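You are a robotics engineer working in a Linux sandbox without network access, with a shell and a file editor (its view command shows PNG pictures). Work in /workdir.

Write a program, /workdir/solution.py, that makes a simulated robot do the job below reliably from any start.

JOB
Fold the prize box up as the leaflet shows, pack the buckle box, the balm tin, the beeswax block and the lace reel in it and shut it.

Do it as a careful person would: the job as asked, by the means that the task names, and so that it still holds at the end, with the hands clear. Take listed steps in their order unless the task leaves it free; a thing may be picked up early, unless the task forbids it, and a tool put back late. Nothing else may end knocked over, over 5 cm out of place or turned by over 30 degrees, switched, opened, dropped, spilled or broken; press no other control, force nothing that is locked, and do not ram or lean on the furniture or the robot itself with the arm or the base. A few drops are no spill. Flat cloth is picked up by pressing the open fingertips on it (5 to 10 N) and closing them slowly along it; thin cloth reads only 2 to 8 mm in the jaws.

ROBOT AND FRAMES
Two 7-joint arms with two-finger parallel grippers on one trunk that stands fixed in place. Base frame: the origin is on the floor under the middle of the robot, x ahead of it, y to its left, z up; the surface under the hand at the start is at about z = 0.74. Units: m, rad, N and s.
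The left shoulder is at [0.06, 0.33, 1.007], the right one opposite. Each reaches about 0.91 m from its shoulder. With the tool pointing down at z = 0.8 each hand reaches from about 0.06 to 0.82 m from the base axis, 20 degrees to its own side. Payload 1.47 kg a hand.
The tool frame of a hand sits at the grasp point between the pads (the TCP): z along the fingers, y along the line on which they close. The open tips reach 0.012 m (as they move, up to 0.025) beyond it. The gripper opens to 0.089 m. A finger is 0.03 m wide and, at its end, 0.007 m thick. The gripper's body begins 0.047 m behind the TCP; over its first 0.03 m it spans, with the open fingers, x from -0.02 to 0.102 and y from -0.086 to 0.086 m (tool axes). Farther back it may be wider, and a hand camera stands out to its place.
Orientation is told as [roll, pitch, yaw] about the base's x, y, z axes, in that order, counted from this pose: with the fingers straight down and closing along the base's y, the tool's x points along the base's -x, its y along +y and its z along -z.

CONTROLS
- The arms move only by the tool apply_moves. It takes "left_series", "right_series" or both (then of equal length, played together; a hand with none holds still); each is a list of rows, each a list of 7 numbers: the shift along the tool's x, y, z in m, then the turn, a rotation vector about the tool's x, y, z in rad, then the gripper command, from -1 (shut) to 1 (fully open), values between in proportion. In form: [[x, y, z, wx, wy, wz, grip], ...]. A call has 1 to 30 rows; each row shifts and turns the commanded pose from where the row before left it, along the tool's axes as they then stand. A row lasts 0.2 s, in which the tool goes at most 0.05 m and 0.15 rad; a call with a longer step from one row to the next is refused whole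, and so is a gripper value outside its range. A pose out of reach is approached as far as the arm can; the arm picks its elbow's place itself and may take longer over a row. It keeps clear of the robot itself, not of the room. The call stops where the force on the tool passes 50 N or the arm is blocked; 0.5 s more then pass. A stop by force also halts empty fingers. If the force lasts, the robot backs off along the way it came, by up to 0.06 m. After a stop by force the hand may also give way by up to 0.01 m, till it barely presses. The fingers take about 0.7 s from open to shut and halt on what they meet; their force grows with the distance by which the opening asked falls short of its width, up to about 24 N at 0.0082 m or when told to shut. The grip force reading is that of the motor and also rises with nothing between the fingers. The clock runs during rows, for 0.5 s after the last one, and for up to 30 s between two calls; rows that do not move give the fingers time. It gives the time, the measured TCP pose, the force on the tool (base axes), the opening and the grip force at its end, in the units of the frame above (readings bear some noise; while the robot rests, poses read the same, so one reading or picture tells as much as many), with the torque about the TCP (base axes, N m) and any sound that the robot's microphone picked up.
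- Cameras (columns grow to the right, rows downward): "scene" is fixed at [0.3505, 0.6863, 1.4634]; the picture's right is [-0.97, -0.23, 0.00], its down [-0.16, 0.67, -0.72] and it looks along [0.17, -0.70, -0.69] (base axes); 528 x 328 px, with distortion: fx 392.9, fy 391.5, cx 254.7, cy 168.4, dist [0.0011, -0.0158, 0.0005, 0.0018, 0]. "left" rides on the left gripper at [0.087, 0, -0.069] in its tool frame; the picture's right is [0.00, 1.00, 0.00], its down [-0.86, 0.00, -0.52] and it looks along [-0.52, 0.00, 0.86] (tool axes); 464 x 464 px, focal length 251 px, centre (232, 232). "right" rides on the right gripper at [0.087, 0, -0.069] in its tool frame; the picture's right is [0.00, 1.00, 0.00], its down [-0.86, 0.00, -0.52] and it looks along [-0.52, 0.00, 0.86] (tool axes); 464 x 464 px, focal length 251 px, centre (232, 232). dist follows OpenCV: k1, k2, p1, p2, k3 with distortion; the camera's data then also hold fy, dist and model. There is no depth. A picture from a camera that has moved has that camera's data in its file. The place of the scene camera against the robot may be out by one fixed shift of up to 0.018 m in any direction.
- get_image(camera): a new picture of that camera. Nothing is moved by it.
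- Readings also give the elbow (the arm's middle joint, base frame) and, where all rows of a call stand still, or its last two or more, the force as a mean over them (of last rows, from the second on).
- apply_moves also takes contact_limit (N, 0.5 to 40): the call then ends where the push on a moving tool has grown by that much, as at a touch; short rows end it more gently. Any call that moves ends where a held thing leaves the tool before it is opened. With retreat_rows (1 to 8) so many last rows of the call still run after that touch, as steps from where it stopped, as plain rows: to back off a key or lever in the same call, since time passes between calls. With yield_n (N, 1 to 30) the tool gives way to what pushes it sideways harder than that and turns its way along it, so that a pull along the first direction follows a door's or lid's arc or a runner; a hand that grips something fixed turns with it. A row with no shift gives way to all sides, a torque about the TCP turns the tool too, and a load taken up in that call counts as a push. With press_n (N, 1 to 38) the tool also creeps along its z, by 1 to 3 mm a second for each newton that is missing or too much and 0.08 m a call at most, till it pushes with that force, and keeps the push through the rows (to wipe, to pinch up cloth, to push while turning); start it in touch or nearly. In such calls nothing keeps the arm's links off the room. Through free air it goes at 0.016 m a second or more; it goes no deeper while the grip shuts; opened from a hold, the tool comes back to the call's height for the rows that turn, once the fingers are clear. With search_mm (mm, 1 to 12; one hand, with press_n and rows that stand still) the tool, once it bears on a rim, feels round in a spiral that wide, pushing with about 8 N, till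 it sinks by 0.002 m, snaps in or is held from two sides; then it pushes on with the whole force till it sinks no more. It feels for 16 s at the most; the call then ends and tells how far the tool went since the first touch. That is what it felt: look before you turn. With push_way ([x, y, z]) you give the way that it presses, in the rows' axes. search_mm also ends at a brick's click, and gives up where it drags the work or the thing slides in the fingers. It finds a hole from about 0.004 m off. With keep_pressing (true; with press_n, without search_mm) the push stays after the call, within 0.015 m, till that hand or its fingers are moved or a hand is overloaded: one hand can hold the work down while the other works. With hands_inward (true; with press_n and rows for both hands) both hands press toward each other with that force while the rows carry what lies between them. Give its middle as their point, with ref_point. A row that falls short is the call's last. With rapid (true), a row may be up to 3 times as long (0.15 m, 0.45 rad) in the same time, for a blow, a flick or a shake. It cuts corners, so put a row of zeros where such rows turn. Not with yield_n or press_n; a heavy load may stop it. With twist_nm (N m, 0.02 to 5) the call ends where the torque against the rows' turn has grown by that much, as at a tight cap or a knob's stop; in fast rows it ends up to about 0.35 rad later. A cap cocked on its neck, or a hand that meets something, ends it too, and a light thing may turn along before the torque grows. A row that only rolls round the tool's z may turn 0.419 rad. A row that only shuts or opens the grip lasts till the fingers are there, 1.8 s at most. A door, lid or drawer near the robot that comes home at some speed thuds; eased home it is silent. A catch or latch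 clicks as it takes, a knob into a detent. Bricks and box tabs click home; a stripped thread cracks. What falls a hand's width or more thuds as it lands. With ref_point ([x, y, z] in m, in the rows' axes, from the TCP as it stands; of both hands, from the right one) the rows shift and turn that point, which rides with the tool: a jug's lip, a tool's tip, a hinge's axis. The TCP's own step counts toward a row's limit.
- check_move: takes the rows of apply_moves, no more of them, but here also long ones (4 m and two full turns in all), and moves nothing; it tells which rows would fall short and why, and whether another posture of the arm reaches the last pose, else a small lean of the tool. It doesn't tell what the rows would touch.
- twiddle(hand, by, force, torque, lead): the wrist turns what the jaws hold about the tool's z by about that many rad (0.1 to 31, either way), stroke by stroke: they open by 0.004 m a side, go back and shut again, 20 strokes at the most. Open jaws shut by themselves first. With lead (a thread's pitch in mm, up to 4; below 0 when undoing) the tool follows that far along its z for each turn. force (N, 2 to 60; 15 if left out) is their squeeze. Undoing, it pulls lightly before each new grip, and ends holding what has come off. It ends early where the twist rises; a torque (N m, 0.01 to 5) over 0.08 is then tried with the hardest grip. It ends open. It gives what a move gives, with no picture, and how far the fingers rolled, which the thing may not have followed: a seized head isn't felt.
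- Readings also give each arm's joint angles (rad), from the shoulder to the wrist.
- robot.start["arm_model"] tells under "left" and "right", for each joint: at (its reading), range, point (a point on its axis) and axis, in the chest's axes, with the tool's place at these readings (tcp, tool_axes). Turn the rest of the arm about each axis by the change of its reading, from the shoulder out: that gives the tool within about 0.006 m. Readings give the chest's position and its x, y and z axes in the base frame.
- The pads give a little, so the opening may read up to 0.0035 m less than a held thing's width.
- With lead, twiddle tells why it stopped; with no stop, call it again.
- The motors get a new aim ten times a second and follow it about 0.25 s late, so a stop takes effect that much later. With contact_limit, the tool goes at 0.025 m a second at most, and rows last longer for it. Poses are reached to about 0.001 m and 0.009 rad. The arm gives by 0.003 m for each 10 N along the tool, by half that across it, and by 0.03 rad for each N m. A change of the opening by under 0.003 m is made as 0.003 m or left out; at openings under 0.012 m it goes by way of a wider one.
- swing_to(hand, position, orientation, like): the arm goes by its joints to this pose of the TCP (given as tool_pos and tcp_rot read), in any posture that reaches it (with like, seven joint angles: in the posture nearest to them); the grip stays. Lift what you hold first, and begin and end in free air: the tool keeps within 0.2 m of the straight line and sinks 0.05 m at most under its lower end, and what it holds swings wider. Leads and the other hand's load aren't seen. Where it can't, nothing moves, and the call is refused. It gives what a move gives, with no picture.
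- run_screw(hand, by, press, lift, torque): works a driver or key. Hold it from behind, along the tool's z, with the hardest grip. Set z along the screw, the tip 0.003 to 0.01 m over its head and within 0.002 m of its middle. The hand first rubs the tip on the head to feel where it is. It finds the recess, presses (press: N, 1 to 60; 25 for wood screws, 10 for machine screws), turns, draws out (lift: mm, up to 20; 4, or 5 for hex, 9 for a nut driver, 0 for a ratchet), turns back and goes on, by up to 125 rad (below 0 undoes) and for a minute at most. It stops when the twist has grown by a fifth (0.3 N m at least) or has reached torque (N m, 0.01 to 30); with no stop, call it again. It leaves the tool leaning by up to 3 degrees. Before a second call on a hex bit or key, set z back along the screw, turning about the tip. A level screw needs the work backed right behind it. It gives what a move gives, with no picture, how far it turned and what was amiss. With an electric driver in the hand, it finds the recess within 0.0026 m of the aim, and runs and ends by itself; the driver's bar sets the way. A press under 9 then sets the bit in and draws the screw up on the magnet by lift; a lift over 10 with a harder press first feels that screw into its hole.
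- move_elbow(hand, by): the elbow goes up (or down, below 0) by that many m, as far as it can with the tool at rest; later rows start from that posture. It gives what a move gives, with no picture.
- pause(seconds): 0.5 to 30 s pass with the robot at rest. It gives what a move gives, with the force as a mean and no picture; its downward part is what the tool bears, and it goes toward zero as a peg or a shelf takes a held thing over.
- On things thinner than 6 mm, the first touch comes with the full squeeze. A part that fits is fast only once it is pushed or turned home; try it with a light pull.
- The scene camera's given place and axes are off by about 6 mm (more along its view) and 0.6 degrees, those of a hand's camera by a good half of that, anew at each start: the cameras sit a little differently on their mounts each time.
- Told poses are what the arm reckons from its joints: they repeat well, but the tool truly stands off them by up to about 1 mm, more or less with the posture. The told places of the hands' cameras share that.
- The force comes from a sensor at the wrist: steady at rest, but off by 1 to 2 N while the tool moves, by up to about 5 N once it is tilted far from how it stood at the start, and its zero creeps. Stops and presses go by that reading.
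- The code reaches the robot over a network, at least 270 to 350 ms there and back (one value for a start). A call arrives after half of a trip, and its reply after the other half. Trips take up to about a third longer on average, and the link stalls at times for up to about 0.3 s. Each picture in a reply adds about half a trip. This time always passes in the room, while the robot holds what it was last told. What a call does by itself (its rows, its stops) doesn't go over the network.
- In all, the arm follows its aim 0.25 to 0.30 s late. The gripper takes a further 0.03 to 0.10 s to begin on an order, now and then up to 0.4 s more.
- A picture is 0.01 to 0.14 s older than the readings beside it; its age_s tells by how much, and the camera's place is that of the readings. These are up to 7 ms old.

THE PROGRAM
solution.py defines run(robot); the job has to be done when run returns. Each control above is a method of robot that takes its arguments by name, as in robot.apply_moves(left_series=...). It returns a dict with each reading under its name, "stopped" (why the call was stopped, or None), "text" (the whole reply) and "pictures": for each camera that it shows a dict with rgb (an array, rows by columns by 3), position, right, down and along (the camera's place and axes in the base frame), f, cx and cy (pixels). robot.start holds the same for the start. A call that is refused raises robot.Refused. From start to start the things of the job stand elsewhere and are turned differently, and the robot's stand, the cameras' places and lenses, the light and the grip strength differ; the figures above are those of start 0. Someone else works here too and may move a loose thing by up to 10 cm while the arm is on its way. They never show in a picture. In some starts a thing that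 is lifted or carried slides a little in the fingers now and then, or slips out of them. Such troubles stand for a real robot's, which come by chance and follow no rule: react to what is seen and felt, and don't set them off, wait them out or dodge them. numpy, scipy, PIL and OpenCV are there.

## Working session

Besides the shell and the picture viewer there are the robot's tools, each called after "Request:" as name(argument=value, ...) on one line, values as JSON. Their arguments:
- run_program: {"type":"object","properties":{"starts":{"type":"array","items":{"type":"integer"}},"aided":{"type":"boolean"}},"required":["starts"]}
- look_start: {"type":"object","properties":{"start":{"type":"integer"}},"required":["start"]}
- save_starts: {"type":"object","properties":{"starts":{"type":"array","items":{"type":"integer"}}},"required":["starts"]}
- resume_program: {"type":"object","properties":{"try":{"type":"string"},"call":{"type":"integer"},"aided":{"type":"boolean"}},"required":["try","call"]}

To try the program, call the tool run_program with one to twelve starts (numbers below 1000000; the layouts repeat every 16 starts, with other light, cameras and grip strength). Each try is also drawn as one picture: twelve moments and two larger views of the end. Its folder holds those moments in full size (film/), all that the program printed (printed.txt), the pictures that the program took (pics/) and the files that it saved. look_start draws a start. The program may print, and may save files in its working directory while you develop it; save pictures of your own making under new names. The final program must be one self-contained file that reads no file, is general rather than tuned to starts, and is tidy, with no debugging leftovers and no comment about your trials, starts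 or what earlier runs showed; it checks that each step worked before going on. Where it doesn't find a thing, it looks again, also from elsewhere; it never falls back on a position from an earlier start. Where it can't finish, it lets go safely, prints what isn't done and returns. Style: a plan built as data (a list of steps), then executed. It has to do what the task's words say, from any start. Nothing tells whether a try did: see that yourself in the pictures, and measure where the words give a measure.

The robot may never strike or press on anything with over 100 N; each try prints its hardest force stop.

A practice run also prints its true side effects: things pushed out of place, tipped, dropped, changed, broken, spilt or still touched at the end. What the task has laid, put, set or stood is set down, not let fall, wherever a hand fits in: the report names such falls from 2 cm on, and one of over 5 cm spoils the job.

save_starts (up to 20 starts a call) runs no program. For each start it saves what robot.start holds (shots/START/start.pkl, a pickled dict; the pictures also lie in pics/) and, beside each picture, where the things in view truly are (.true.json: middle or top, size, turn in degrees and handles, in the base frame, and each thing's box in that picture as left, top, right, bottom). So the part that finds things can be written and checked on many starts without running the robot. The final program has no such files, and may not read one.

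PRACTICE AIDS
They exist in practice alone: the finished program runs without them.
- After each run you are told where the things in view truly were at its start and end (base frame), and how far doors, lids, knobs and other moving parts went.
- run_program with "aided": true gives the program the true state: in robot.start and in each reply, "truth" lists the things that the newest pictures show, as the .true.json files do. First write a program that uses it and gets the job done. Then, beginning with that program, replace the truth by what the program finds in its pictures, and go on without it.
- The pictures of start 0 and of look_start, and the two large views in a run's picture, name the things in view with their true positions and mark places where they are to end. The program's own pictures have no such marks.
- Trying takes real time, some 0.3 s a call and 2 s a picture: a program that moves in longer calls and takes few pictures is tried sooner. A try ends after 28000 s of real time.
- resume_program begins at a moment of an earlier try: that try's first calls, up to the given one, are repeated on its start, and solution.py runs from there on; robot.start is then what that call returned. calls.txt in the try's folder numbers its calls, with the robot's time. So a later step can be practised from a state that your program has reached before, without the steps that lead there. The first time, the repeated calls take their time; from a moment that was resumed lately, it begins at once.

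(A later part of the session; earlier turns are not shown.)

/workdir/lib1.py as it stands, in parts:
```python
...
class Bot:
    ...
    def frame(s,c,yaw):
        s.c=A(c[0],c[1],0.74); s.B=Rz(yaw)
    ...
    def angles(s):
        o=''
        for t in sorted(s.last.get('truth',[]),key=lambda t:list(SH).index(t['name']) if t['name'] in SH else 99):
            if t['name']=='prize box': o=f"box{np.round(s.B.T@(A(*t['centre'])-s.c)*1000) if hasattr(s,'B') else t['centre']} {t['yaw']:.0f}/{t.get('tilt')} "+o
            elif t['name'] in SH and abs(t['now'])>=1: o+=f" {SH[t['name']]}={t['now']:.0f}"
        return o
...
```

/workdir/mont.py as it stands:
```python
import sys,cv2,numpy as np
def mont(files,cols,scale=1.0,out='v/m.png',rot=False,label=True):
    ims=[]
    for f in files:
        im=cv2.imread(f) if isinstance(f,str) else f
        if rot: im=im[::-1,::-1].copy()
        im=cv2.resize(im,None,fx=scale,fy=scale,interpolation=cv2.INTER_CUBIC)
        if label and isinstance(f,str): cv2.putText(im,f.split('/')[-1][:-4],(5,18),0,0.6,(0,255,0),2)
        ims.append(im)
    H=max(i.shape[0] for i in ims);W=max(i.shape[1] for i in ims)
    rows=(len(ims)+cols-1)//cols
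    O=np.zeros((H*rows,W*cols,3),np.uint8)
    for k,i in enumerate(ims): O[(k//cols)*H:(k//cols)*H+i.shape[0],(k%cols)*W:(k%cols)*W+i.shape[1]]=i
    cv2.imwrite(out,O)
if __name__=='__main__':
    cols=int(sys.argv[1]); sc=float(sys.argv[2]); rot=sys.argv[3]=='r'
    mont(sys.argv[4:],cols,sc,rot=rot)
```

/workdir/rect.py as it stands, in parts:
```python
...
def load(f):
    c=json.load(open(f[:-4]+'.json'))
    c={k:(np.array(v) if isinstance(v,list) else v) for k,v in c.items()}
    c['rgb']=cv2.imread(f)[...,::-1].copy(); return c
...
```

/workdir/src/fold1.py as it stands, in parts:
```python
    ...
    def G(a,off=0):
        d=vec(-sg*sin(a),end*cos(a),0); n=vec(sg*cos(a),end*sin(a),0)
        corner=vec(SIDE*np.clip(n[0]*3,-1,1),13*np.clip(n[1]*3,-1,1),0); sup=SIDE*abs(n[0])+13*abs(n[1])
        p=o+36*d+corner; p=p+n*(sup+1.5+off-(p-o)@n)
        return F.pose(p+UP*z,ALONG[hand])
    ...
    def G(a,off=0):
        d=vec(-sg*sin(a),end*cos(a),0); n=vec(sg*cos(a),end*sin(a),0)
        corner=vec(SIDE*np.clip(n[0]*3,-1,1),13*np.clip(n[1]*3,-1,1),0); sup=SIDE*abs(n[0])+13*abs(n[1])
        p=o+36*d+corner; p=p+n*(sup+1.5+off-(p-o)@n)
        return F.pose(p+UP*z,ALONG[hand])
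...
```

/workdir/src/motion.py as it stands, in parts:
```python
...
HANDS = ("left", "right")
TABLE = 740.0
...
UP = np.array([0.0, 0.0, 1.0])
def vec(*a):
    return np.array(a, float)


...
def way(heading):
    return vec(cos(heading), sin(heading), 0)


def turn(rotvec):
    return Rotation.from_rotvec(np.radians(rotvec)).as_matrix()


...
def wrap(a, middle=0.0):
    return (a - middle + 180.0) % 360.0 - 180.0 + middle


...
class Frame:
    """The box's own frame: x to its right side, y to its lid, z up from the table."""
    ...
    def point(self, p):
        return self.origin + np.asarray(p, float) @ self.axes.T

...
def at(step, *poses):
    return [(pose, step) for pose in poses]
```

View /workdir/v/m.png

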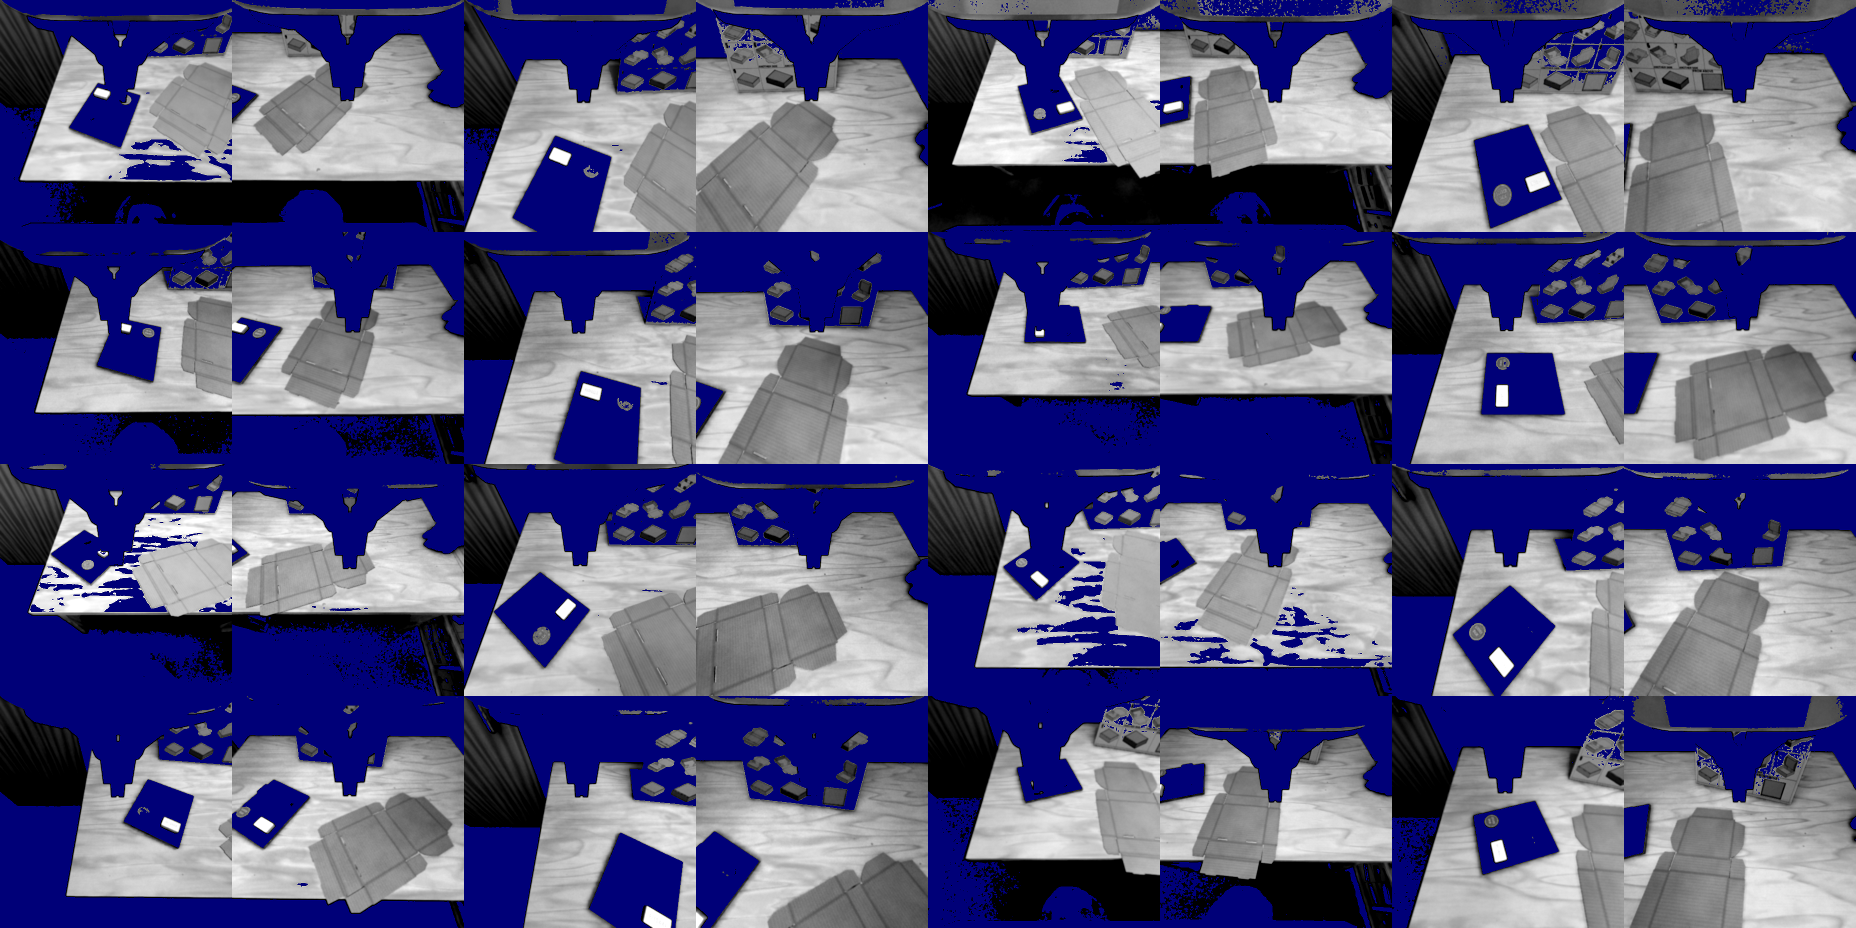

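```bash
cd /workdir; cat > src/see.py <<'EOF'


def strip(x0, x1, y0, y1):
    return [(x0, y0), (x1, y0), (x1, y1), (x0, y1)]


def panels():
    """The flat blank: for each panel its parent, a point of its hinge, the way it points and its outline."""
    found = {
        "base": (None, (0, 0), 0, strip(-91.5, 91.5, -76.5, 76.5)),
        "front wall": ("base", (0, -76.5), 270, strip(-91.5, 91.5, -76.5, -125.5)),
        "wall top": ("front wall", (0, -125.5), 270, strip(-90, 90, -125.5, -132.2)),
        "inner wall": ("wall top", (0, -132.2), 270, strip(-89, 89, -132.2, -179)),
        "back wall": ("base", (0, 76.5), 90, strip(-91.5, 91.5, 76.5, 126)),
        "lid": ("back wall", (0, 126), 90, strip(-87, 87, 126, 269)),
        "flap": ("lid", (0, 269), 90, [(82, 269), (70, 309), (-70, 309), (-82, 269)])}
    for hand, s in SIGN.items():
        for name, parent, hinge, out, outline in (
                (" side", "base", (91.5, 0), OUT[hand], strip(91.5, 140.5, -73.2, 73.2)),
                (" front ear", hand + " side", (0, -73.2), 270, FRONT_EAR),
                (" back ear", hand + " side", (0, 73.2), 90, BACK_EAR),
                (" wing", "lid", (87, 0), OUT[hand], WING),
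                (" tab", "inner wall", (0, -179), 270, strip(33, 69, -179, -181.8))):
            found[hand + name] = (parent, (s * hinge[0], hinge[1]), out, [(s * x, y) for x, y in outline])
    return found


SIGN = {"left": -1, "right": 1}
OUT = {"left": 180, "right": 0}
FRONT_EAR = [(93, -73.2), (140.5, -73.2), (139, -112), (128, -127), (112, -132), (94, -132)]
BACK_EAR = [(93, 73.2), (140.5, 73.2), (139, 110), (128, 124), (112, 128.5), (94, 128.5)]
WING = [(87, 130), (100, 135), (112, 143), (122, 160), (126, 178), (126, 247), (87, 266)]
PANELS = panels()


def rim_marks(pitch=5.0):
    """Marks along the rims of all panels: the panel's number, the place and the step to the next mark."""
    marks = []
    for number, (_, _, _, outline) in enumerate(PANELS.values()):
        for a, b in zip(outline, outline[1:] + outline[:1]):
            a, b = vec(*a, 1.5), vec(*b, 1.5)
            n = max(1, round(np.linalg.norm(b - a) / pitch))
            marks += [(number, a + (b - a) * (i + 0.5) / n, (b - a) / n) for i in range(n)]
    return map(np.array, zip(*marks))


OWNER, MARKS, STEPS = rim_marks()


def sample(image, pixels):
    pixels = pixels.astype(np.float32)
    found = cv2.remap(image, pixels.reshape(len(pixels), -1, 2), None, cv2.INTER_LINEAR)
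    return found.reshape(pixels.shape[:-1] + image.shape[2:])


def grown(mask, px):
    """The mask grown by so many pixels, or shrunk if that is below zero."""
    disc = cv2.getStructuringElement(cv2.MORPH_ELLIPSE, (2 * abs(px) + 1,) * 2)
    return (cv2.dilate if px > 0 else cv2.erode)(mask.astype(np.uint8), disc) > 0


class Camera:
    def __init__(self, position, axes, focal=250.0, centre=(232, 232)):
        self.position, self.axes, self.focal, self.centre = position, axes, focal, vec(*centre)

    def pixels(self, points):
        d = (points - self.position) @ self.axes
        return self.focal * d[..., :2] / np.maximum(d[..., 2:], 20.0) + self.centre

    def places(self, pixels, z):
        """Where the rays of these pixels meet the plane z above the table."""
        flat = (pixels - self.centre) / self.focal
        rays = np.concatenate([flat, np.ones_like(flat[..., :1])], -1) @ self.axes.T
        return self.position + rays * (TABLE + z - self.position[2]) / np.minimum(rays[..., 2:], -0.05)

    def reseated(self, mount):
        return Camera(self.position + self.axes @ mount[:3], self.axes @ turn(mount[3:]), self.focal, self.centre)


class View:
    """A hand's picture. Its shade is high on wood and lower on card, whatever the wood's grain."""

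    def __init__(self, picture, mount):
        axes = np.array([picture["right"], picture["down"], picture["along"]], float).T
        self.told = Camera(1000 * vec(*picture["position"]), axes, picture["f"], (picture["cx"], picture["cy"]))
        self.camera = self.told.reseated(mount)
        self.rgb = cv2.GaussianBlur(picture["rgb"].astype(np.float32), (0, 0), 0.7)
        red, green, blue = self.rgb.transpose(2, 0, 1)
        wood = np.maximum(red + 0.5 * green - 0.85 * blue, 0)
        wood /= np.percentile(wood[:280], 88) + 1
        self.shade = np.log(wood + 0.15)
        bright = self.rgb.max(2)
        clear = ~grown(grown(bright < 0.33 * np.percentile(bright, 90), -3), 8)
        clear[:4] = clear[385:] = clear[:, :4] = clear[:, -4:] = False
        self.clear = clear.astype(np.float32)
        self.tan = ((wood > 0.42) & (red - blue > 0.16 * red) & (green > blue)).astype(np.float32)

    def steps(self, pixels, normals, reach):
        """How the shade rises along each normal, at offsets of up to `reach` pixels."""
        offsets = np.arange(-reach - 1.5, reach + 1.6, 0.5)
        line = sample(self.shade, pixels[:, None] + offsets[:, None] * normals[:, None])
        return offsets[3:-3], line[:, 6:] - line[:, :-6]


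class Box:
    """The box as it is believed to stand: its frame and the angles of its hinges."""

    def __init__(self, frame, angles=()):
        self.frame, self.angles = frame, {**dict.fromkeys(PANELS, 0.0), **dict(angles)}
        placed = {None: (frame.axes, frame.origin)}
        for name, (parent, hinge, out, _) in PANELS.items():
            (axes, origin), hinge = placed[parent], vec(*hinge, 1.5)
            bent = axes @ turn(way(out - 90) * self.angles[name]) if self.angles[name] else axes
            placed[name] = (bent, origin + (axes - bent) @ hinge)
        self.axes, self.origins = map(np.array, zip(*[placed[name] for name in PANELS]))

    def folded(self, angles):
        return Box(self.frame, {**self.angles, **angles})

    def marks(self, which=slice(None), offset=0.0):
        owner = OWNER[which]
        return np.einsum("nij,nj->ni", self.axes[owner], MARKS[which] + offset) + self.origins[owner]

    def rims(self, camera):
        """The marks' pixels, the rims' normals there and the pixels from mark to mark."""
        pixels = camera.pixels(self.marks())
        along = camera.pixels(self.marks(offset=STEPS)) - pixels
        length = np.linalg.norm(along, axis=1) + 1e-6
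        return pixels, along[:, ::-1] * (1, -1) / length[:, None], length

    def silhouette(self, camera):
        """The marks on the box's outline in a picture: numbers, offsets to the face, pixels, normals, lengths."""
        cover = np.zeros((464, 464), np.uint8)
        for (_, _, _, outline), axes, origin in zip(PANELS.values(), self.axes, self.origins):
            corners = camera.pixels(np.array([(x, y, z) for x, y in outline for z in (0, 3)]) @ axes.T + origin)
            cv2.fillConvexPoly(cover, cv2.convexHull((16 * corners).astype(np.int32)), 1, shift=4)
        pixels, normals, length = self.rims(camera)
        thick = ((camera.pixels(self.marks(offset=1.5 * UP)) - pixels) * normals).sum(1)
        number = np.tile(np.arange(len(pixels)), 2)
        normals, thick = np.vstack([normals, -normals]), np.hstack([thick, -thick])
        pixels = pixels[number] + abs(thick)[:, None] * normals
        keep = sample(cover, pixels[:, None] + vec(2, 3.5, 5)[:, None] * normals[:, None]).max(1) == 0
        keep &= (abs(pixels - 232).max(1) < 226) & (length[number] > 0.8)
        return number[keep], np.sign(thick[keep])[:, None] * 1.5 * UP, pixels[keep], normals[keep], length[number[keep]]

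    def visible(self, view, camera=None):
        """The part of the silhouette that stands against the wood with nothing dark near it."""
        parts = self.silhouette(camera or view.camera)
        pixels, normals = parts[2:4]
        keep = sample(view.clear, pixels) * sample(view.tan, pixels + 6 * normals) > 0.9 if len(pixels) else []
        return [part[keep] for part in parts]

    def support(self, views, slack=1.5):
        """The pixels of outline that the pictures bear out, and those that they should."""
        found = expected = 0.0
        for view in views:
            _, _, pixels, normals, length = self.visible(view)
            if len(pixels):
                found += length @ np.clip((view.steps(pixels, normals, slack)[1].max(1) - 0.04) / 0.06, 0, 1)
                expected += length.sum()
        return found, expected


def fit(box, views, hinges=(), mount=None, reaches=(10, 7, 4, 3, 2, 2)):
    """Lays the box's outline on the edges in the pictures; with `mount`, the camera's seat is fitted too."""
    start = vec(*box.frame.origin[:2], box.frame.yaw, *[box.angles[h] for h in hinges], *([] if mount is None else mount))
    spread = vec(40, 40, 15, *[12] * len(hinges), *([] if mount is None else [3.5] * 3 + [0.35] * 3))
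    usual = start * (spread > 4)

    def state(p):
        cameras = [view.camera if mount is None else view.told.reseated(p[-6:]) for view in views]
        return Box(Frame(*p[:3]), {**box.angles, **dict(zip(hinges, p[3:]))}), cameras

    p = start.copy()
    for reach in reaches:
        (now, cameras), matches = state(p), []
        for i, (view, camera) in enumerate(zip(views, cameras)):
            number, face, pixels, normals, _ = now.visible(view, camera)
            if len(number):
                offsets, rise = view.steps(pixels, normals, reach)
                best = (np.sqrt(np.maximum(rise, 0)) * np.exp(-0.2 * (offsets / reach) ** 2)).argmax(1)
                trust = np.clip((rise[np.arange(len(best)), best] - 0.04) / 0.08, 0, 1)
                matches.append((i, number, face, pixels + offsets[best, None] * normals, normals, trust))
        if not matches:
            break

        def misses(q):
            there, seen = state(q)
            return np.hstack([((seen[i].pixels(there.marks(number, face)) - edge) * normals).sum(1)
                              for i, number, face, edge, normals, _ in matches])

        miss, step = misses(p), np.zeros(len(p))
        slopes = np.array([(misses(p + d) - miss) / 0.05 for d in 0.05 * np.eye(len(p))]).T
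        for scale in (0.6 * reach, 0.3 * reach, 0.25 * reach):
            weights = np.hstack([m[-1] for m in matches]) / (1 + ((miss + slopes @ step) / scale) ** 2) / 4
            step = -np.linalg.solve((slopes.T * weights) @ slopes + np.diag(spread ** -2),
                                    (slopes.T * weights) @ miss + (p - usual) / spread ** 2)
        p += step
    return state(p)[0] if mount is None else (state(p)[0], p[-6:])


CELL = 4.0
GRID = np.stack(np.meshgrid(np.arange(100, 1000, CELL), np.arange(-760, 640, CELL), [TABLE], indexing="ij"), -1)[:, :, 0]


def from_above(view, z):
    """The pixels of the grid's cells, and how well the picture shows each."""
    pixels = view.camera.pixels(GRID + z * UP)
    rays = GRID + z * UP - view.camera.position
    steep = (rays[..., 2] / np.linalg.norm(rays, axis=-1)) ** 4
    return pixels, (steep * (rays @ view.camera.axes[:, 2] > 30) * (sample(view.clear, pixels) > 0.99)).astype(np.float32)


def search(box, views):
    """Finds the box anywhere on the table by matching its outline, at every turn, to the edges in the pictures."""
    z = 0.4 * np.percentile(box.marks()[:, 2] - TABLE, 80)
    field, weight = np.zeros((2, *GRID.shape[:2]), np.float32), 1e-3
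    for view in views:
        pixels, shown = from_above(view, z)
        rise = np.array(np.gradient(cv2.GaussianBlur(sample(view.shade, pixels), (0, 0), 0.8)))
        field += shown * rise / np.maximum(np.hypot(*rise), 0.05)
        weight = weight + shown
    field = [cv2.GaussianBlur(part / weight, (0, 0), 1.2) for part in field]
    above = Camera(vec(0, 60, TABLE + 330), np.diag([1.0, -1.0, -1.0]))
    _, _, pixels, normals, length = Box(Frame(0, 0, 0), box.angles).silhouette(above)
    places, normals = above.places(pixels, z)[:, :2] - (0, 60), normals * (1, -1) * length[:, None]
    found = []
    for yaw in range(-300, 60, 4):
        axes = turn(UP * yaw)[:2, :2]
        cells, score = np.rint(places @ axes.T / CELL).astype(int).clip(-80, 80) + 80, 0
        for part, normal in zip(field, axes @ normals.T):
            kernel = np.zeros((161, 161), np.float32)
            np.add.at(kernel, tuple(cells.T), normal)
            score = score + cv2.filter2D(part, -1, kernel, borderType=cv2.BORDER_CONSTANT)
        place = GRID[np.unravel_index(score.argmax(), score.shape)][:2] - axes @ (0, 60)
        found.append((score.max(), *place, yaw))
    fits = [fit(Box(Frame(*pose), box.angles), views) for _, *pose in sorted(found)[-4:]]
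    return max(fits, key=lambda fitted: merit(fitted, views))


def merit(box, views, slack=1.5):
    found, expected = box.support(views, slack)
    return found - 0.5 * expected
EOF
cat > t1.py <<'EOF'
exec(open('src/motion.py').read()); exec(open('src/see.py').read())
import pickle,glob,time
from mont import mont
np.set_printoptions(precision=2,suppress=True,linewidth=200)
acc=0;wacc=0
xs=np.arange(-160,160,0.5); ys=np.arange(330,-200,-0.5); X,Y=np.meshgrid(xs,ys); P=np.stack([X,Y,0*X+3],-1)
for f in sorted(glob.glob('runs/047*/survey.pkl')):
    out,T=pickle.load(open(f,'rb')); t=[t for t in T if t['name']=='prize box'][0]
    views=[View(p,np.zeros(6)) for c,p,*_ in out[:4]]
    t0=time.time(); b=search(Box(Frame(0,0,0)),views); s=b.support(views)
    print(f[5:16],b.frame.origin[:2]-1000*vec(*t['centre'][:2]),round(wrap(b.frame.yaw-t['yaw']),1),round(s[0]/s[1],2),round(s[1]),round(time.time()-t0,1),end=' | ')
    for v in views:
        c=fit(b,[v]); s=c.support([v]); print(c.frame.origin[:2]-1000*vec(*t['centre'][:2]),round(s[0]/(s[1]+1),2),round(s[1]),end=' ')
        if s[1]>600:
            px=v.camera.pixels(c.frame.point(P)); w=sample(v.clear,px); im=sample(v.shade,px); im=im-np.median(im[500:800,200:440][w[500:800,200:440]>0])
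            acc=acc+w*im; wacc=wacc+w
    print()
im=np.clip((acc/wacc+0.25)/0.6,0,1)*255; im=cv2.resize(np.dstack([im]*3).astype(np.uint8),None,fx=1.5,fy=1.5,interpolation=cv2.INTER_CUBIC)
im2=im.copy()
for _,_,_,o in PANELS.values():
    cv2.polylines(im2,[np.array([((x+160)*3*16+4,(330-y)*3*16+4) for x,y in o],np.int32)],True,(0,0,255),1,cv2.LINE_AA,4)
cv2.imwrite('v/m.png',np.hstack([im,im2]))
EOF
python3 t1.py
```

```text
047_start16 [1.47 3.24] -0.8 0.79 2039 1.1 | [-6.21 -2.89] 0.81 509 [2.07 2.93] 1.0 541 [-2.75 -1.25] 0.98 364 [3.57 2.06] 0.97 610 
047_start17 [146.7  100.61] 89.2 0.51 2216 1.1 | [144.06  96.16] 0.46 534 [148.91 102.23] 0.49 472 [147.    97.76] 0.58 673 [146.5  100.03] 0.35 522 
047_start18 [ 0.15 -8.01] 0.0 0.68 1846 1.1 | [3.92 1.95] 1.0 352 [-5.86 -5.93] 0.98 585 [5.77 1.22] 0.99 297 [-0.52 -8.12] 0.99 649 
047_start19 [ 3.94 -6.28] 0.1 0.84 2174 1.1 | [3.39 0.73] 0.95 348 [ 2.98 -7.29] 0.98 596 [3.13 1.92] 0.97 301 [ 4.19 -6.17] 0.96 970 
047_start20 [-4.86 -3.62] 0.1 0.78 1948 1.2 | [-5.27  1.94] 0.5 384 [-4.71 -5.57] 0.96 585 [-6.09  0.47] 0.89 372 [-4.16 -3.06] 0.94 610 
047_start21 [-2.98 -0.89] 0.1 0.72 1877 1.2 | [ 1.12 -6.74] 0.18 361 [-3.89 -0.03] 0.7 610 [-1.18 -5.99] 0.98 293 [-2.02 -1.01] 0.99 648 
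047_start22 [-5.08 -1.91] 0.1 0.93 1237 1.1 | [-6.93  2.09] 0.99 138 [-5.5  -2.58] 0.96 712 [-5.08 -1.91] 0.0 0 [-3.7   1.11] 0.95 403 
047_start23 [-0.08 -3.05] -0.2 0.73 1729 1.1 | [17.86 -5.14] 0.68 442 [-10.53  -8.08] 0.7 375 [ 6.07 -3.39] 1.0 339 [-11.32  -4.02] 0.72 618 
```

View /workdir/v/m.png

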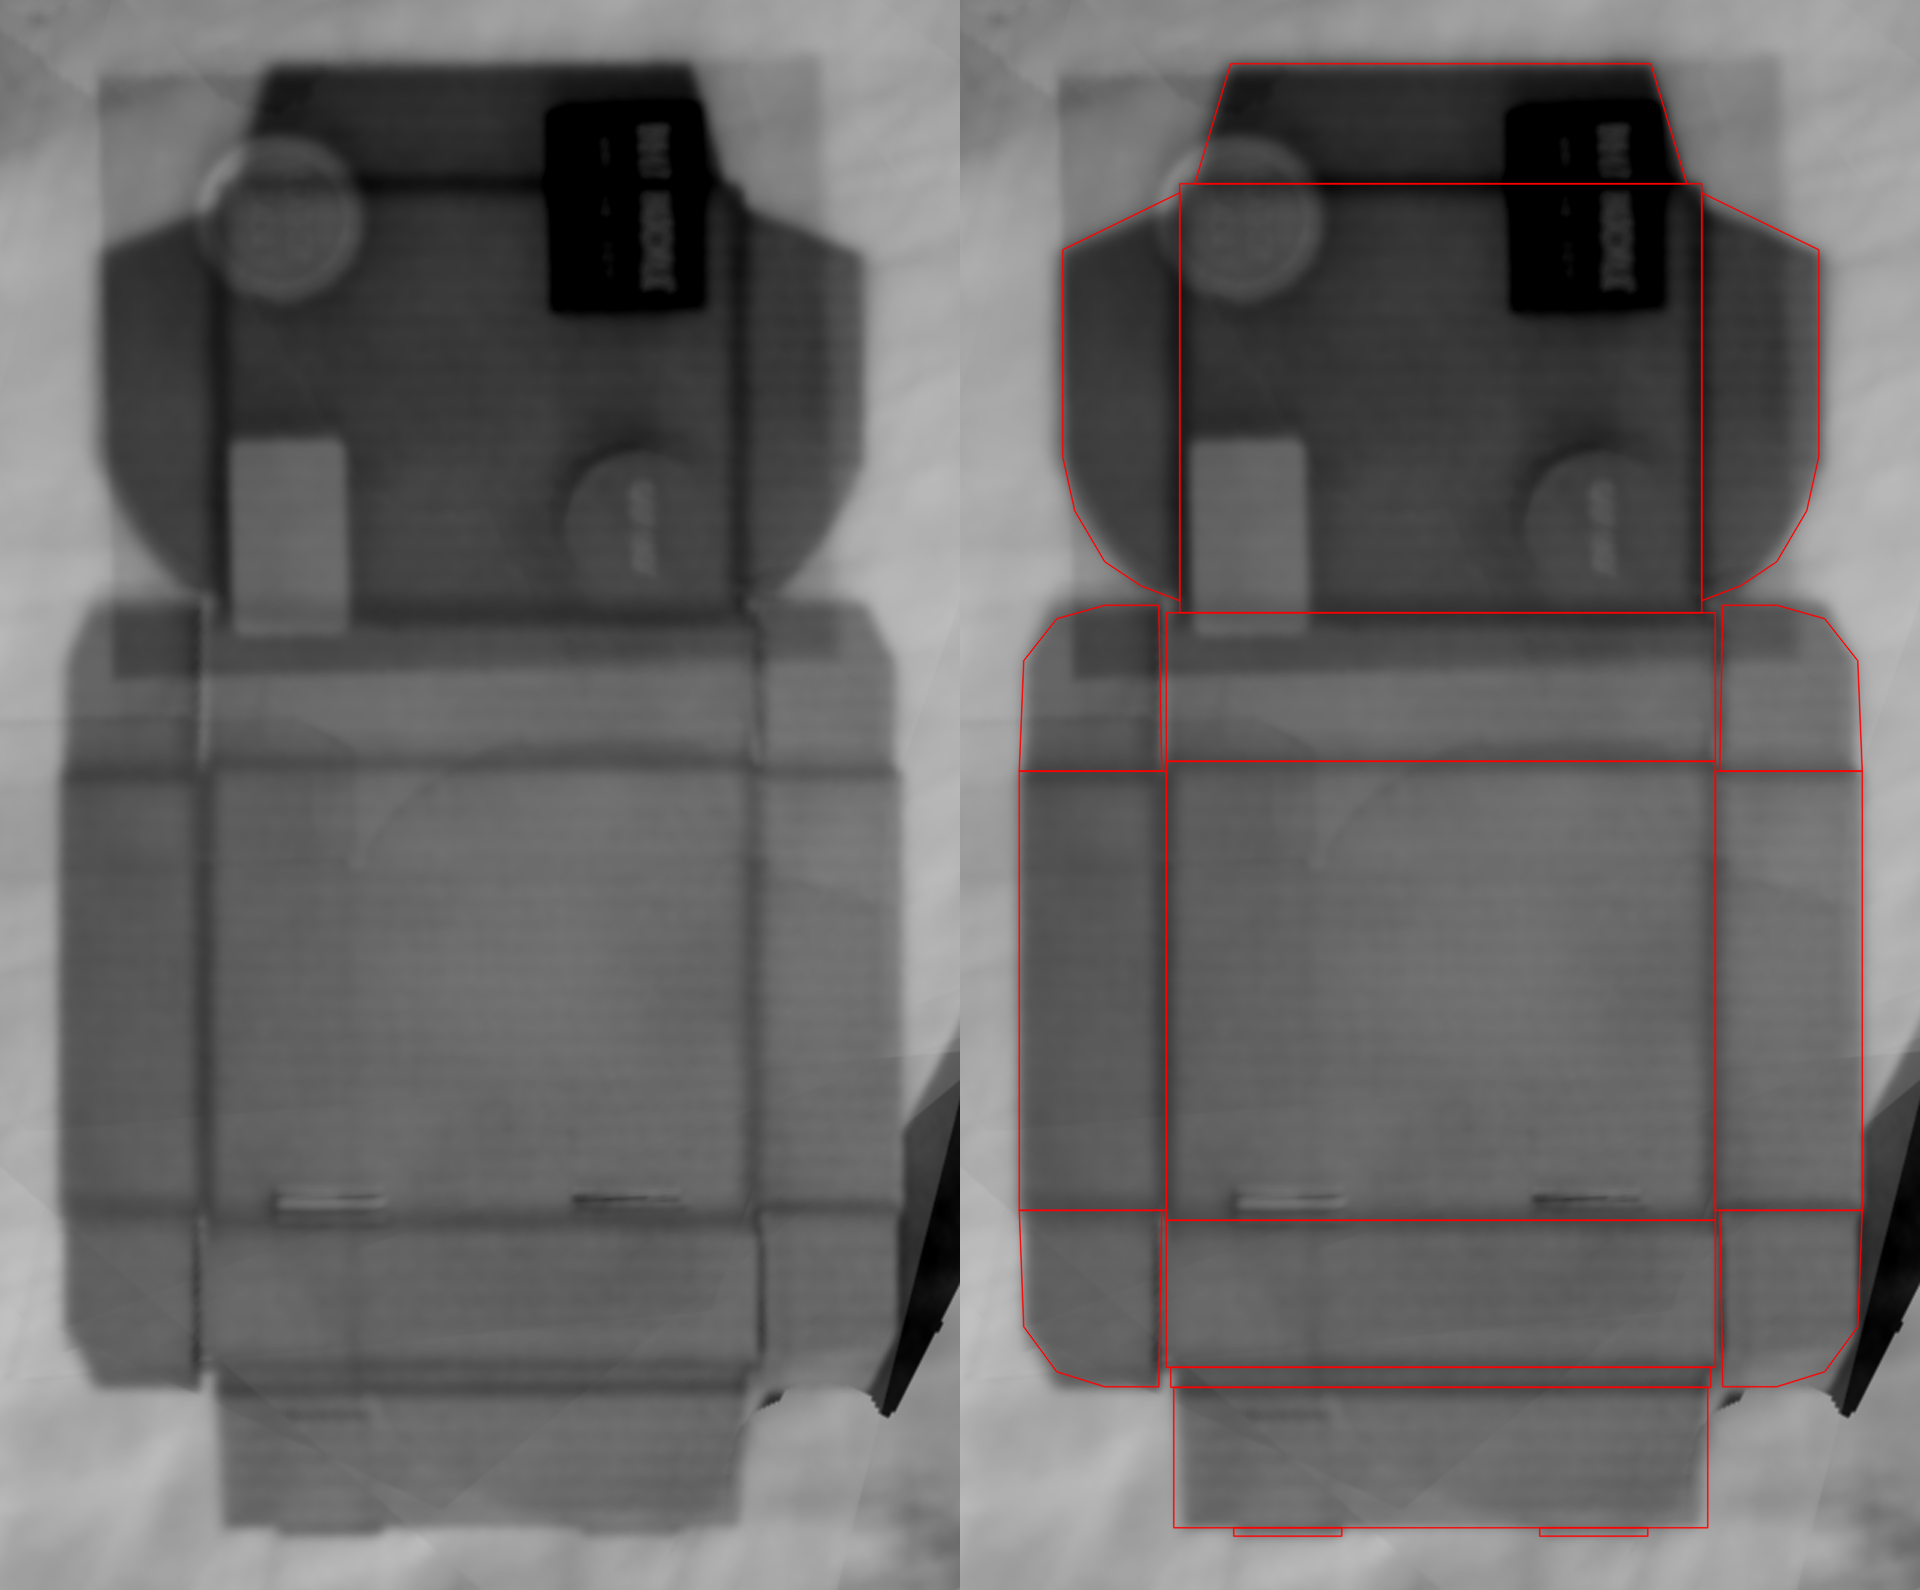

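```bash
cd /workdir; python3 - <<'EOF'
s=open('src/see.py').read()
a=s.index('def strip'); b=s.index('def rim_marks')
s=s[:a]+'''def strip(x0, x1, y0, y1):
    return [(x0, y0), (x1, y0), (x1, y1), (x0, y1)]


def panels():
    """The flat blank: for each panel its parent, a point of its hinge, the way it points and its outline."""
    found = {
        "base": (None, (0, 0), 0, strip(-91.5, 91.5, -76.5, 76.5)),
        "front wall": ("base", (0, -76.5), 270, strip(-91.5, 91.5, -76.5, -125.5)),
        "wall top": ("front wall", (0, -125.5), 270, strip(-90, 90, -125.5, -132.2)),
        "inner wall": ("wall top", (0, -132.2), 270, [(88.5, -132.2), (86, -179), (-86, -179), (-88.5, -132.2)]),
        "back wall": ("base", (0, 76.5), 90, strip(-91.5, 91.5, 76.5, 126)),
        "lid": ("back wall", (0, 126), 90, strip(-87, 87, 126, 269)),
        "flap": ("lid", (0, 269), 90, [(81, 269), (70, 309), (-70, 309), (-81, 269)])}
    for hand, s in SIGN.items():
        for name, parent, hinge, out, outline in (
                (" side", "base", (91.5, 0), OUT[hand], strip(91.5, 140.5, -73.2, 73.2)),
                (" front ear", hand + " side", (0, -73.2), 270,
                 [(93, -73.2), (139.5, -73.2), (138.5, -113), (128, -132), (94, -132)]),
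                (" back ear", hand + " side", (0, 73.2), 90,
                 [(93, 73.2), (139.5, 73.2), (138.5, 111), (128, 128.5), (94, 128.5)]),
                (" wing", "lid", (87, 0), OUT[hand],
                 [(87, 129), (103, 140), (117, 156), (126, 175), (126, 245.5), (87, 262.5)]),
                (" tab", "inner wall", (0, -179), 270, strip(33, 69, -179, -181.8))):
            found[hand + name] = (parent, (s * hinge[0], hinge[1]), out, [(s * x, y) for x, y in outline])
    return found


SIGN = {"left": -1, "right": 1}
OUT = {"left": 180, "right": 0}
PANELS = panels()


'''+s[b:]
s=s.replace('''    def __init__(self, picture, mount):
        axes =''','''    def __init__(self, hand, picture, mount):
        self.hand, axes = hand,''')
s=s.replace('''        self.tan = ((wood > 0.42) & (red - blue > 0.16 * red) & (green > blue)).astype(np.float32)
''','''        brown = (red - blue > 0.16 * red) & (green > blue) & (red > 0.97 * green)
        self.brown, self.tan = brown.astype(np.float32), (brown & (wood > 0.42)).astype(np.float32)
''')
s=s.replace('''        offsets = np.arange(-reach - 1.5, reach + 1.6, 0.5)
        line = sample(self.shade, pixels[:, None] + offsets[:, None] * normals[:, None])
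        return offsets[3:-3], line[:, 6:] - line[:, :-6]
''','''        offsets = np.arange(-reach - 1.5, reach + 1.6, 0.5)
        pixels = pixels[:, None] + offsets[:, None] * normals[:, None]
        line, brown = sample(self.shade, pixels), sample(self.brown, pixels)
        return offsets[3:-3], (line[:, 6:] - line[:, :-6]) * (brown[:, :-6] > 0.5)
''')
a=s.index('def fit'); b=s.index('    p = start.copy()')
s=s[:a]+'''def fit(box, views, hinges=(), mounts=None, reaches=(10, 7, 4, 3, 2, 2)):
    """Lays the box's outline on the edges in the pictures. Given `mounts`, it corrects these camera seats too."""
    seats, n = list(mounts or ()), 3 + len(hinges)
    start = np.hstack([box.frame.origin[:2], box.frame.yaw, [box.angles[h] for h in hinges], *map((mounts or {}).get, seats)])
    spread = np.hstack([40, 40, 15, [12] * len(hinges), ([3.5] * 3 + [0.35] * 3) * len(seats)])
    usual = start * (np.arange(len(start)) < n)

    def state(p):
        tried = dict(zip(seats, p[n:].reshape(-1, 6)))
        cameras = [view.told.reseated(tried[view.hand]) if view.hand in tried else view.camera for view in views]
        return Box(Frame(*p[:3]), {**box.angles, **dict(zip(hinges, p[3:]))}), cameras

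'''+s[b:]
s=s.replace('''    return state(p)[0] if mount is None else (state(p)[0], p[-6:])
''','''    box, cameras = state(p)
    if mounts:
        mounts.update(zip(seats, p[n:].reshape(-1, 6)))
        for view, camera in zip(views, cameras):
            view.camera = camera
    return box
''')
a=s.index('def search'); b=s.index('def merit')
s=s[:a]+'''def search(box, views):
    """Finds the box anywhere on the table by matching its outline, at every turn, to the edges in the pictures."""
    z = 0.4 * np.percentile(box.marks()[:, 2] - TABLE, 80)
    field, weight = np.zeros((3, *GRID.shape[:2]), np.float32), 1e-3
    for view in views:
        pixels, shown = from_above(view, z)
        brown = sample(view.brown, pixels)
        rise = np.array(np.gradient(cv2.GaussianBlur(sample(view.shade, pixels), (0, 0), 0.8)))
        field[:2] += shown * grown(brown > 0.5, -2) * rise / np.maximum(np.hypot(*rise), 0.05)
        field[2] += shown * (1 - brown)
        weight = weight + shown
    field = [cv2.GaussianBlur(part / weight, (0, 0), 1.2) for part in field]
    above, model = Camera(vec(0, 60, TABLE + 330), np.diag([1.0, -1.0, -1.0])), Box(Frame(0, 0, 0), box.angles)
    _, _, pixels, normals, length = model.silhouette(above)
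    rim, normals = above.places(pixels, z)[:, :2] - (0, 60), normals * (1, -1) * length[:, None]
    inside = 0.9 * (model.marks()[:, :2] - (0, 60))
    found = []
    for yaw in range(-300, 60, 4):
        axes, score = turn(UP * yaw)[:2, :2], 0
        for part, places, worth in zip(field, (rim, rim, inside), (*axes @ normals.T, -1.0)):
            kernel = np.zeros((161, 161), np.float32)
            np.add.at(kernel, tuple(np.rint(places @ axes.T / CELL).astype(int).clip(-80, 80).T + 80), worth)
            score = score + cv2.filter2D(part, -1, kernel, borderType=cv2.BORDER_CONSTANT)
        found.append((score.max(), *GRID[np.unravel_index(score.argmax(), score.shape)][:2] - axes @ (0, 60), yaw))
    peaks = [now for i, now in enumerate(found) if now >= max(found[i - 1], found[(i + 1) % len(found)])]
    fits = [fit(Box(Frame(*pose), box.angles), views) for _, *pose in sorted(peaks)[-4:]]
    return max(fits, key=lambda fitted: merit(fitted, views, 3))


'''+s[b:]
open('src/see.py','w').write(s)
EOF
cat > t1.py <<'EOF'
exec(open('src/motion.py').read()); exec(open('src/see.py').read())
import pickle,glob,time
from mont import mont
np.set_printoptions(precision=1,suppress=True,linewidth=200)
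acc=0;wacc=0
xs=np.arange(-160,160,0.5); ys=np.arange(330,-200,-0.5); X,Y=np.meshgrid(xs,ys); P=np.stack([X,Y,0*X+3],-1)
for f in sorted(glob.glob('runs/047*/survey.pkl')):
    out,T=pickle.load(open(f,'rb')); t=[t for t in T if t['name']=='prize box'][0]
    views=[View(c,p,np.zeros(6)) for c,p,*_ in out[:4]]; M={h:np.zeros(6) for h in HANDS}
    t0=time.time(); b=search(Box(Frame(0,0,0)),views); s0=b.support(views,3); b=fit(b,views,mounts=M,reaches=(12,10,7,4,3,2,2)); s=b.support(views)
    print(f[5:16],b.frame.origin[:2]-1000*vec(*t['centre'][:2]),round(wrap(b.frame.yaw-t['yaw']),1),round(s0[0]/s0[1],2),round(s[0]/s[1],2),round(s[1]),round(time.time()-t0,1),M)
    for v in views:
        s=b.support([v])
        if s[1]>500:
            px=v.camera.pixels(b.frame.point(P)); w=sample(v.clear,px); im=sample(v.shade,px); im=im-np.median(im[500:800,200:440][w[500:800,200:440]>0])
            acc=acc+w*im; wacc=wacc+w
im=np.clip((acc/wacc+0.25)/0.6,0,1)*255; im=cv2.resize(np.dstack([im]*3).astype(np.uint8),None,fx=1.5,fy=1.5,interpolation=cv2.INTER_CUBIC)
for _,_,_,o in PANELS.values():
    cv2.polylines(im,[np.array([((x+160)*3*16+4,(330-y)*3*16+4) for x,y in o],np.int32)],True,(0,0,255),1,cv2.LINE_AA,4)
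cv2.imwrite('v/m.png',im)
EOF
python3 t1.py
```

```text
047_start16 [-1.2 -0. ] -0.2 0.87 0.95 2049 1.6 {'left': array([ 0.9,  2.3, -2.7,  0. ,  0.2, -0.2]), 'right': array([-0.9, -1.3,  1.2,  0.2, -0.1, -0.3])}
047_start17 [-0.9  2.7] 0.2 0.91 0.91 1992 1.5 {'left': array([-1.5,  0. , -0.5, -0.3,  0.1,  0.3]), 'right': array([ 1.5,  0.5, -0.2,  0.1, -0. , -0.2])}
047_start18 [-3.4 -2.9] 0.0 0.77 0.99 1945 1.5 {'left': array([-2.7, -2.5, -2.4,  0.3, -0.3,  0.2]), 'right': array([ 2.6, -0.6,  7.5,  0.1,  0.2,  0.3])}
047_start19 [ 2.3 -0.4] 0.2 0.92 0.98 2264 1.6 {'left': array([-1.5,  0. , -0.4,  0.2,  0. , -0.1]), 'right': array([ 1.4,  0.7, -0.8,  0.2,  0.5, -0. ])}
047_start20 [-6.2 -0.3] 0.1 0.87 0.87 1975 1.5 {'left': array([-2. ,  0.1,  2. ,  0. ,  0. ,  0.2]), 'right': array([ 1.8, -0.3, -1.5,  0.1,  0.3, -0.2])}
047_start21 [-5.1 -1.8] 0.5 0.78 0.77 1916 1.5 {'left': array([ 0.6, -0.9,  1. ,  0.1,  0.1,  0.2]), 'right': array([-0.6, -0.7,  1.8,  0.2, -0. , -0.1])}
047_start22 [-3.5  1.1] 0.6 0.97 0.97 1270 1.5 {'left': array([ 0.1,  0.5, -0.2, -0. ,  0. , -0.1]), 'right': array([-0. , -0.4, -0.1, -0.1,  0.6, -0.5])}
047_start23 [-4.5  4. ] 0.1 0.83 0.98 1751 1.6 {'left': array([-0.9, -3. ,  5.5,  0.6,  0.4,  0.3]), 'right': array([ 0.8,  3.5, -6.4, -0.2,  0.6, -0.2])}
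```

View /workdir/v/m.png

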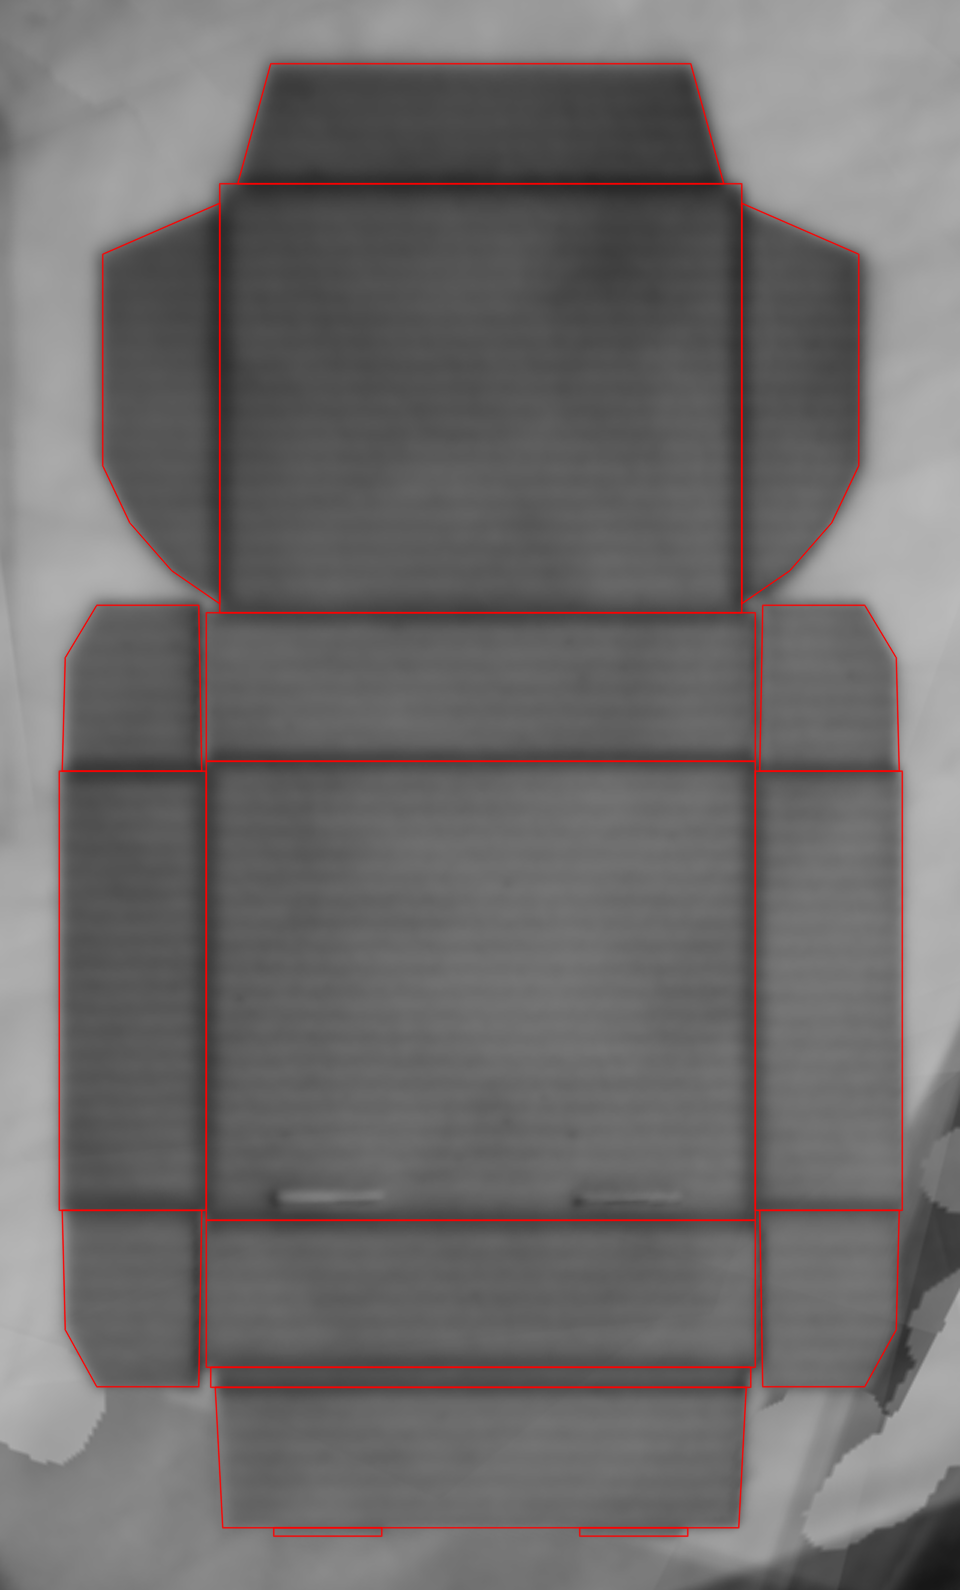

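```bash
cd /workdir; cat runs/*/printed.txt | grep -o "stopped in row.*\|heard:.*\|Trouble.*" | sed 's/[0-9]\+/N/g' | cut -c1-200 | sort | uniq -c | sort -rn | head -20; cat >> src/see.py <<'EOF'


class Ground:
    """The table as the survey shows it: where its near edge runs and how much room there is at each place."""

    def __init__(self, views):
        free = seen = 0
        for view in views:
            pixels, shown = from_above(view, 0)
            free, seen = free + shown * sample(view.tan, pixels), seen + shown
        free, middle = free > 0.5 * seen, abs(GRID[0, :, 1] + 100) < 400
        share = free[:, middle].sum(1) / np.maximum((seen > 0)[:, middle].sum(1), 50)
        self.edge = GRID[np.argmax(share > 0.6), 0, 0]
        blocked = grown(grown(~free & (GRID[..., 0] > self.edge + 15), -1), 1)
        outside, inside = (cv2.distanceTransform(part.astype(np.uint8), cv2.DIST_L2, 3) for part in (~blocked, blocked))
        self.map = CELL * (outside - inside)

    def room(self, places):
        cells = np.clip(np.rint((places - GRID[0, 0, :2]) / CELL).astype(int), 0, np.array(self.map.shape) - 1)
        return self.map[cells[..., 0], cells[..., 1]]
EOF
cat > t2.py <<'EOF'
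exec(open('src/motion.py').read()); exec(open('src/see.py').read())
import pickle,glob,time
from mont import mont
ims=[]
for f in sorted(glob.glob('runs/047*/survey.pkl')):
    out,T=pickle.load(open(f,'rb'))
    views=[View(c,p,np.zeros(6)) for c,p,*_ in out[:4]]; G=Ground(views); print(G.edge,end=' ')
    a=0;w=1e-6
    for v in views:
        px,sh=from_above(v,0); a=a+sh[...,None]*sample(v.rgb,px); w=w+sh[...,None]
    im=(a/w).astype(np.uint8); im[G.map<0]=im[G.map<0]//2+np.array([0,120,0],np.uint8); im[int((G.edge-100)/4)]=(255,0,0)
    ims.append(im[::-1,::-1,::-1].copy())
mont(ims,4,1.3,label=False)
EOF
python3 t2.py
```

```text
      9 stopped in row N (right hand): the force on the tool changed by as much as was asked; the commanded pose now lies on the row's line, as far along as the tool got
      7 stopped in row N (left hand): touch
      6 stopped in row N (right hand): the force on the tool passed its limit at N N (the readings are from after the stop); the commanded pose is now the measured one
      4 Trouble("the " + short[N] + " hand did not reach its place")
      3 Trouble: the right hand did not reach its place
      3 Trouble("a move was stopped: " + self.reply["stopped"])
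      2 stopped in row N (right hand): touch
      2 stopped in row N (right hand): the held thing left the tool; the commanded pose is now the measured one
      2 stopped in row N (left hand): the force on the tool changed by as much as was asked; the commanded pose now lies on the row's line, as far along as the tool got
      2 heard: click, click
      1 stopped in row N (left hand): the force on the tool passed its limit at N N (the readings are from after the stop); the commanded pose is now the measured one
      1 Trouble: the left hand did not reach its place
      1 Trouble: a move was stopped: stopped in row N (right hand): the held thing left the tool; the commanded pose is now the measured one
      1 Trouble: a move was stopped: stopped in row N (right hand): the force on the tool passed its limit at N N (the readings are from after the stop); the commanded pose is now the measured one
      1 Trouble: a move was stopped: stopped in row N (left hand): the force on the tool passed its limit at N N (the readings are from after the stop); the commanded pose is now the measured one
272.0 312.0 272.0 320.0 360.0 220.0 220.0 316.0 
```

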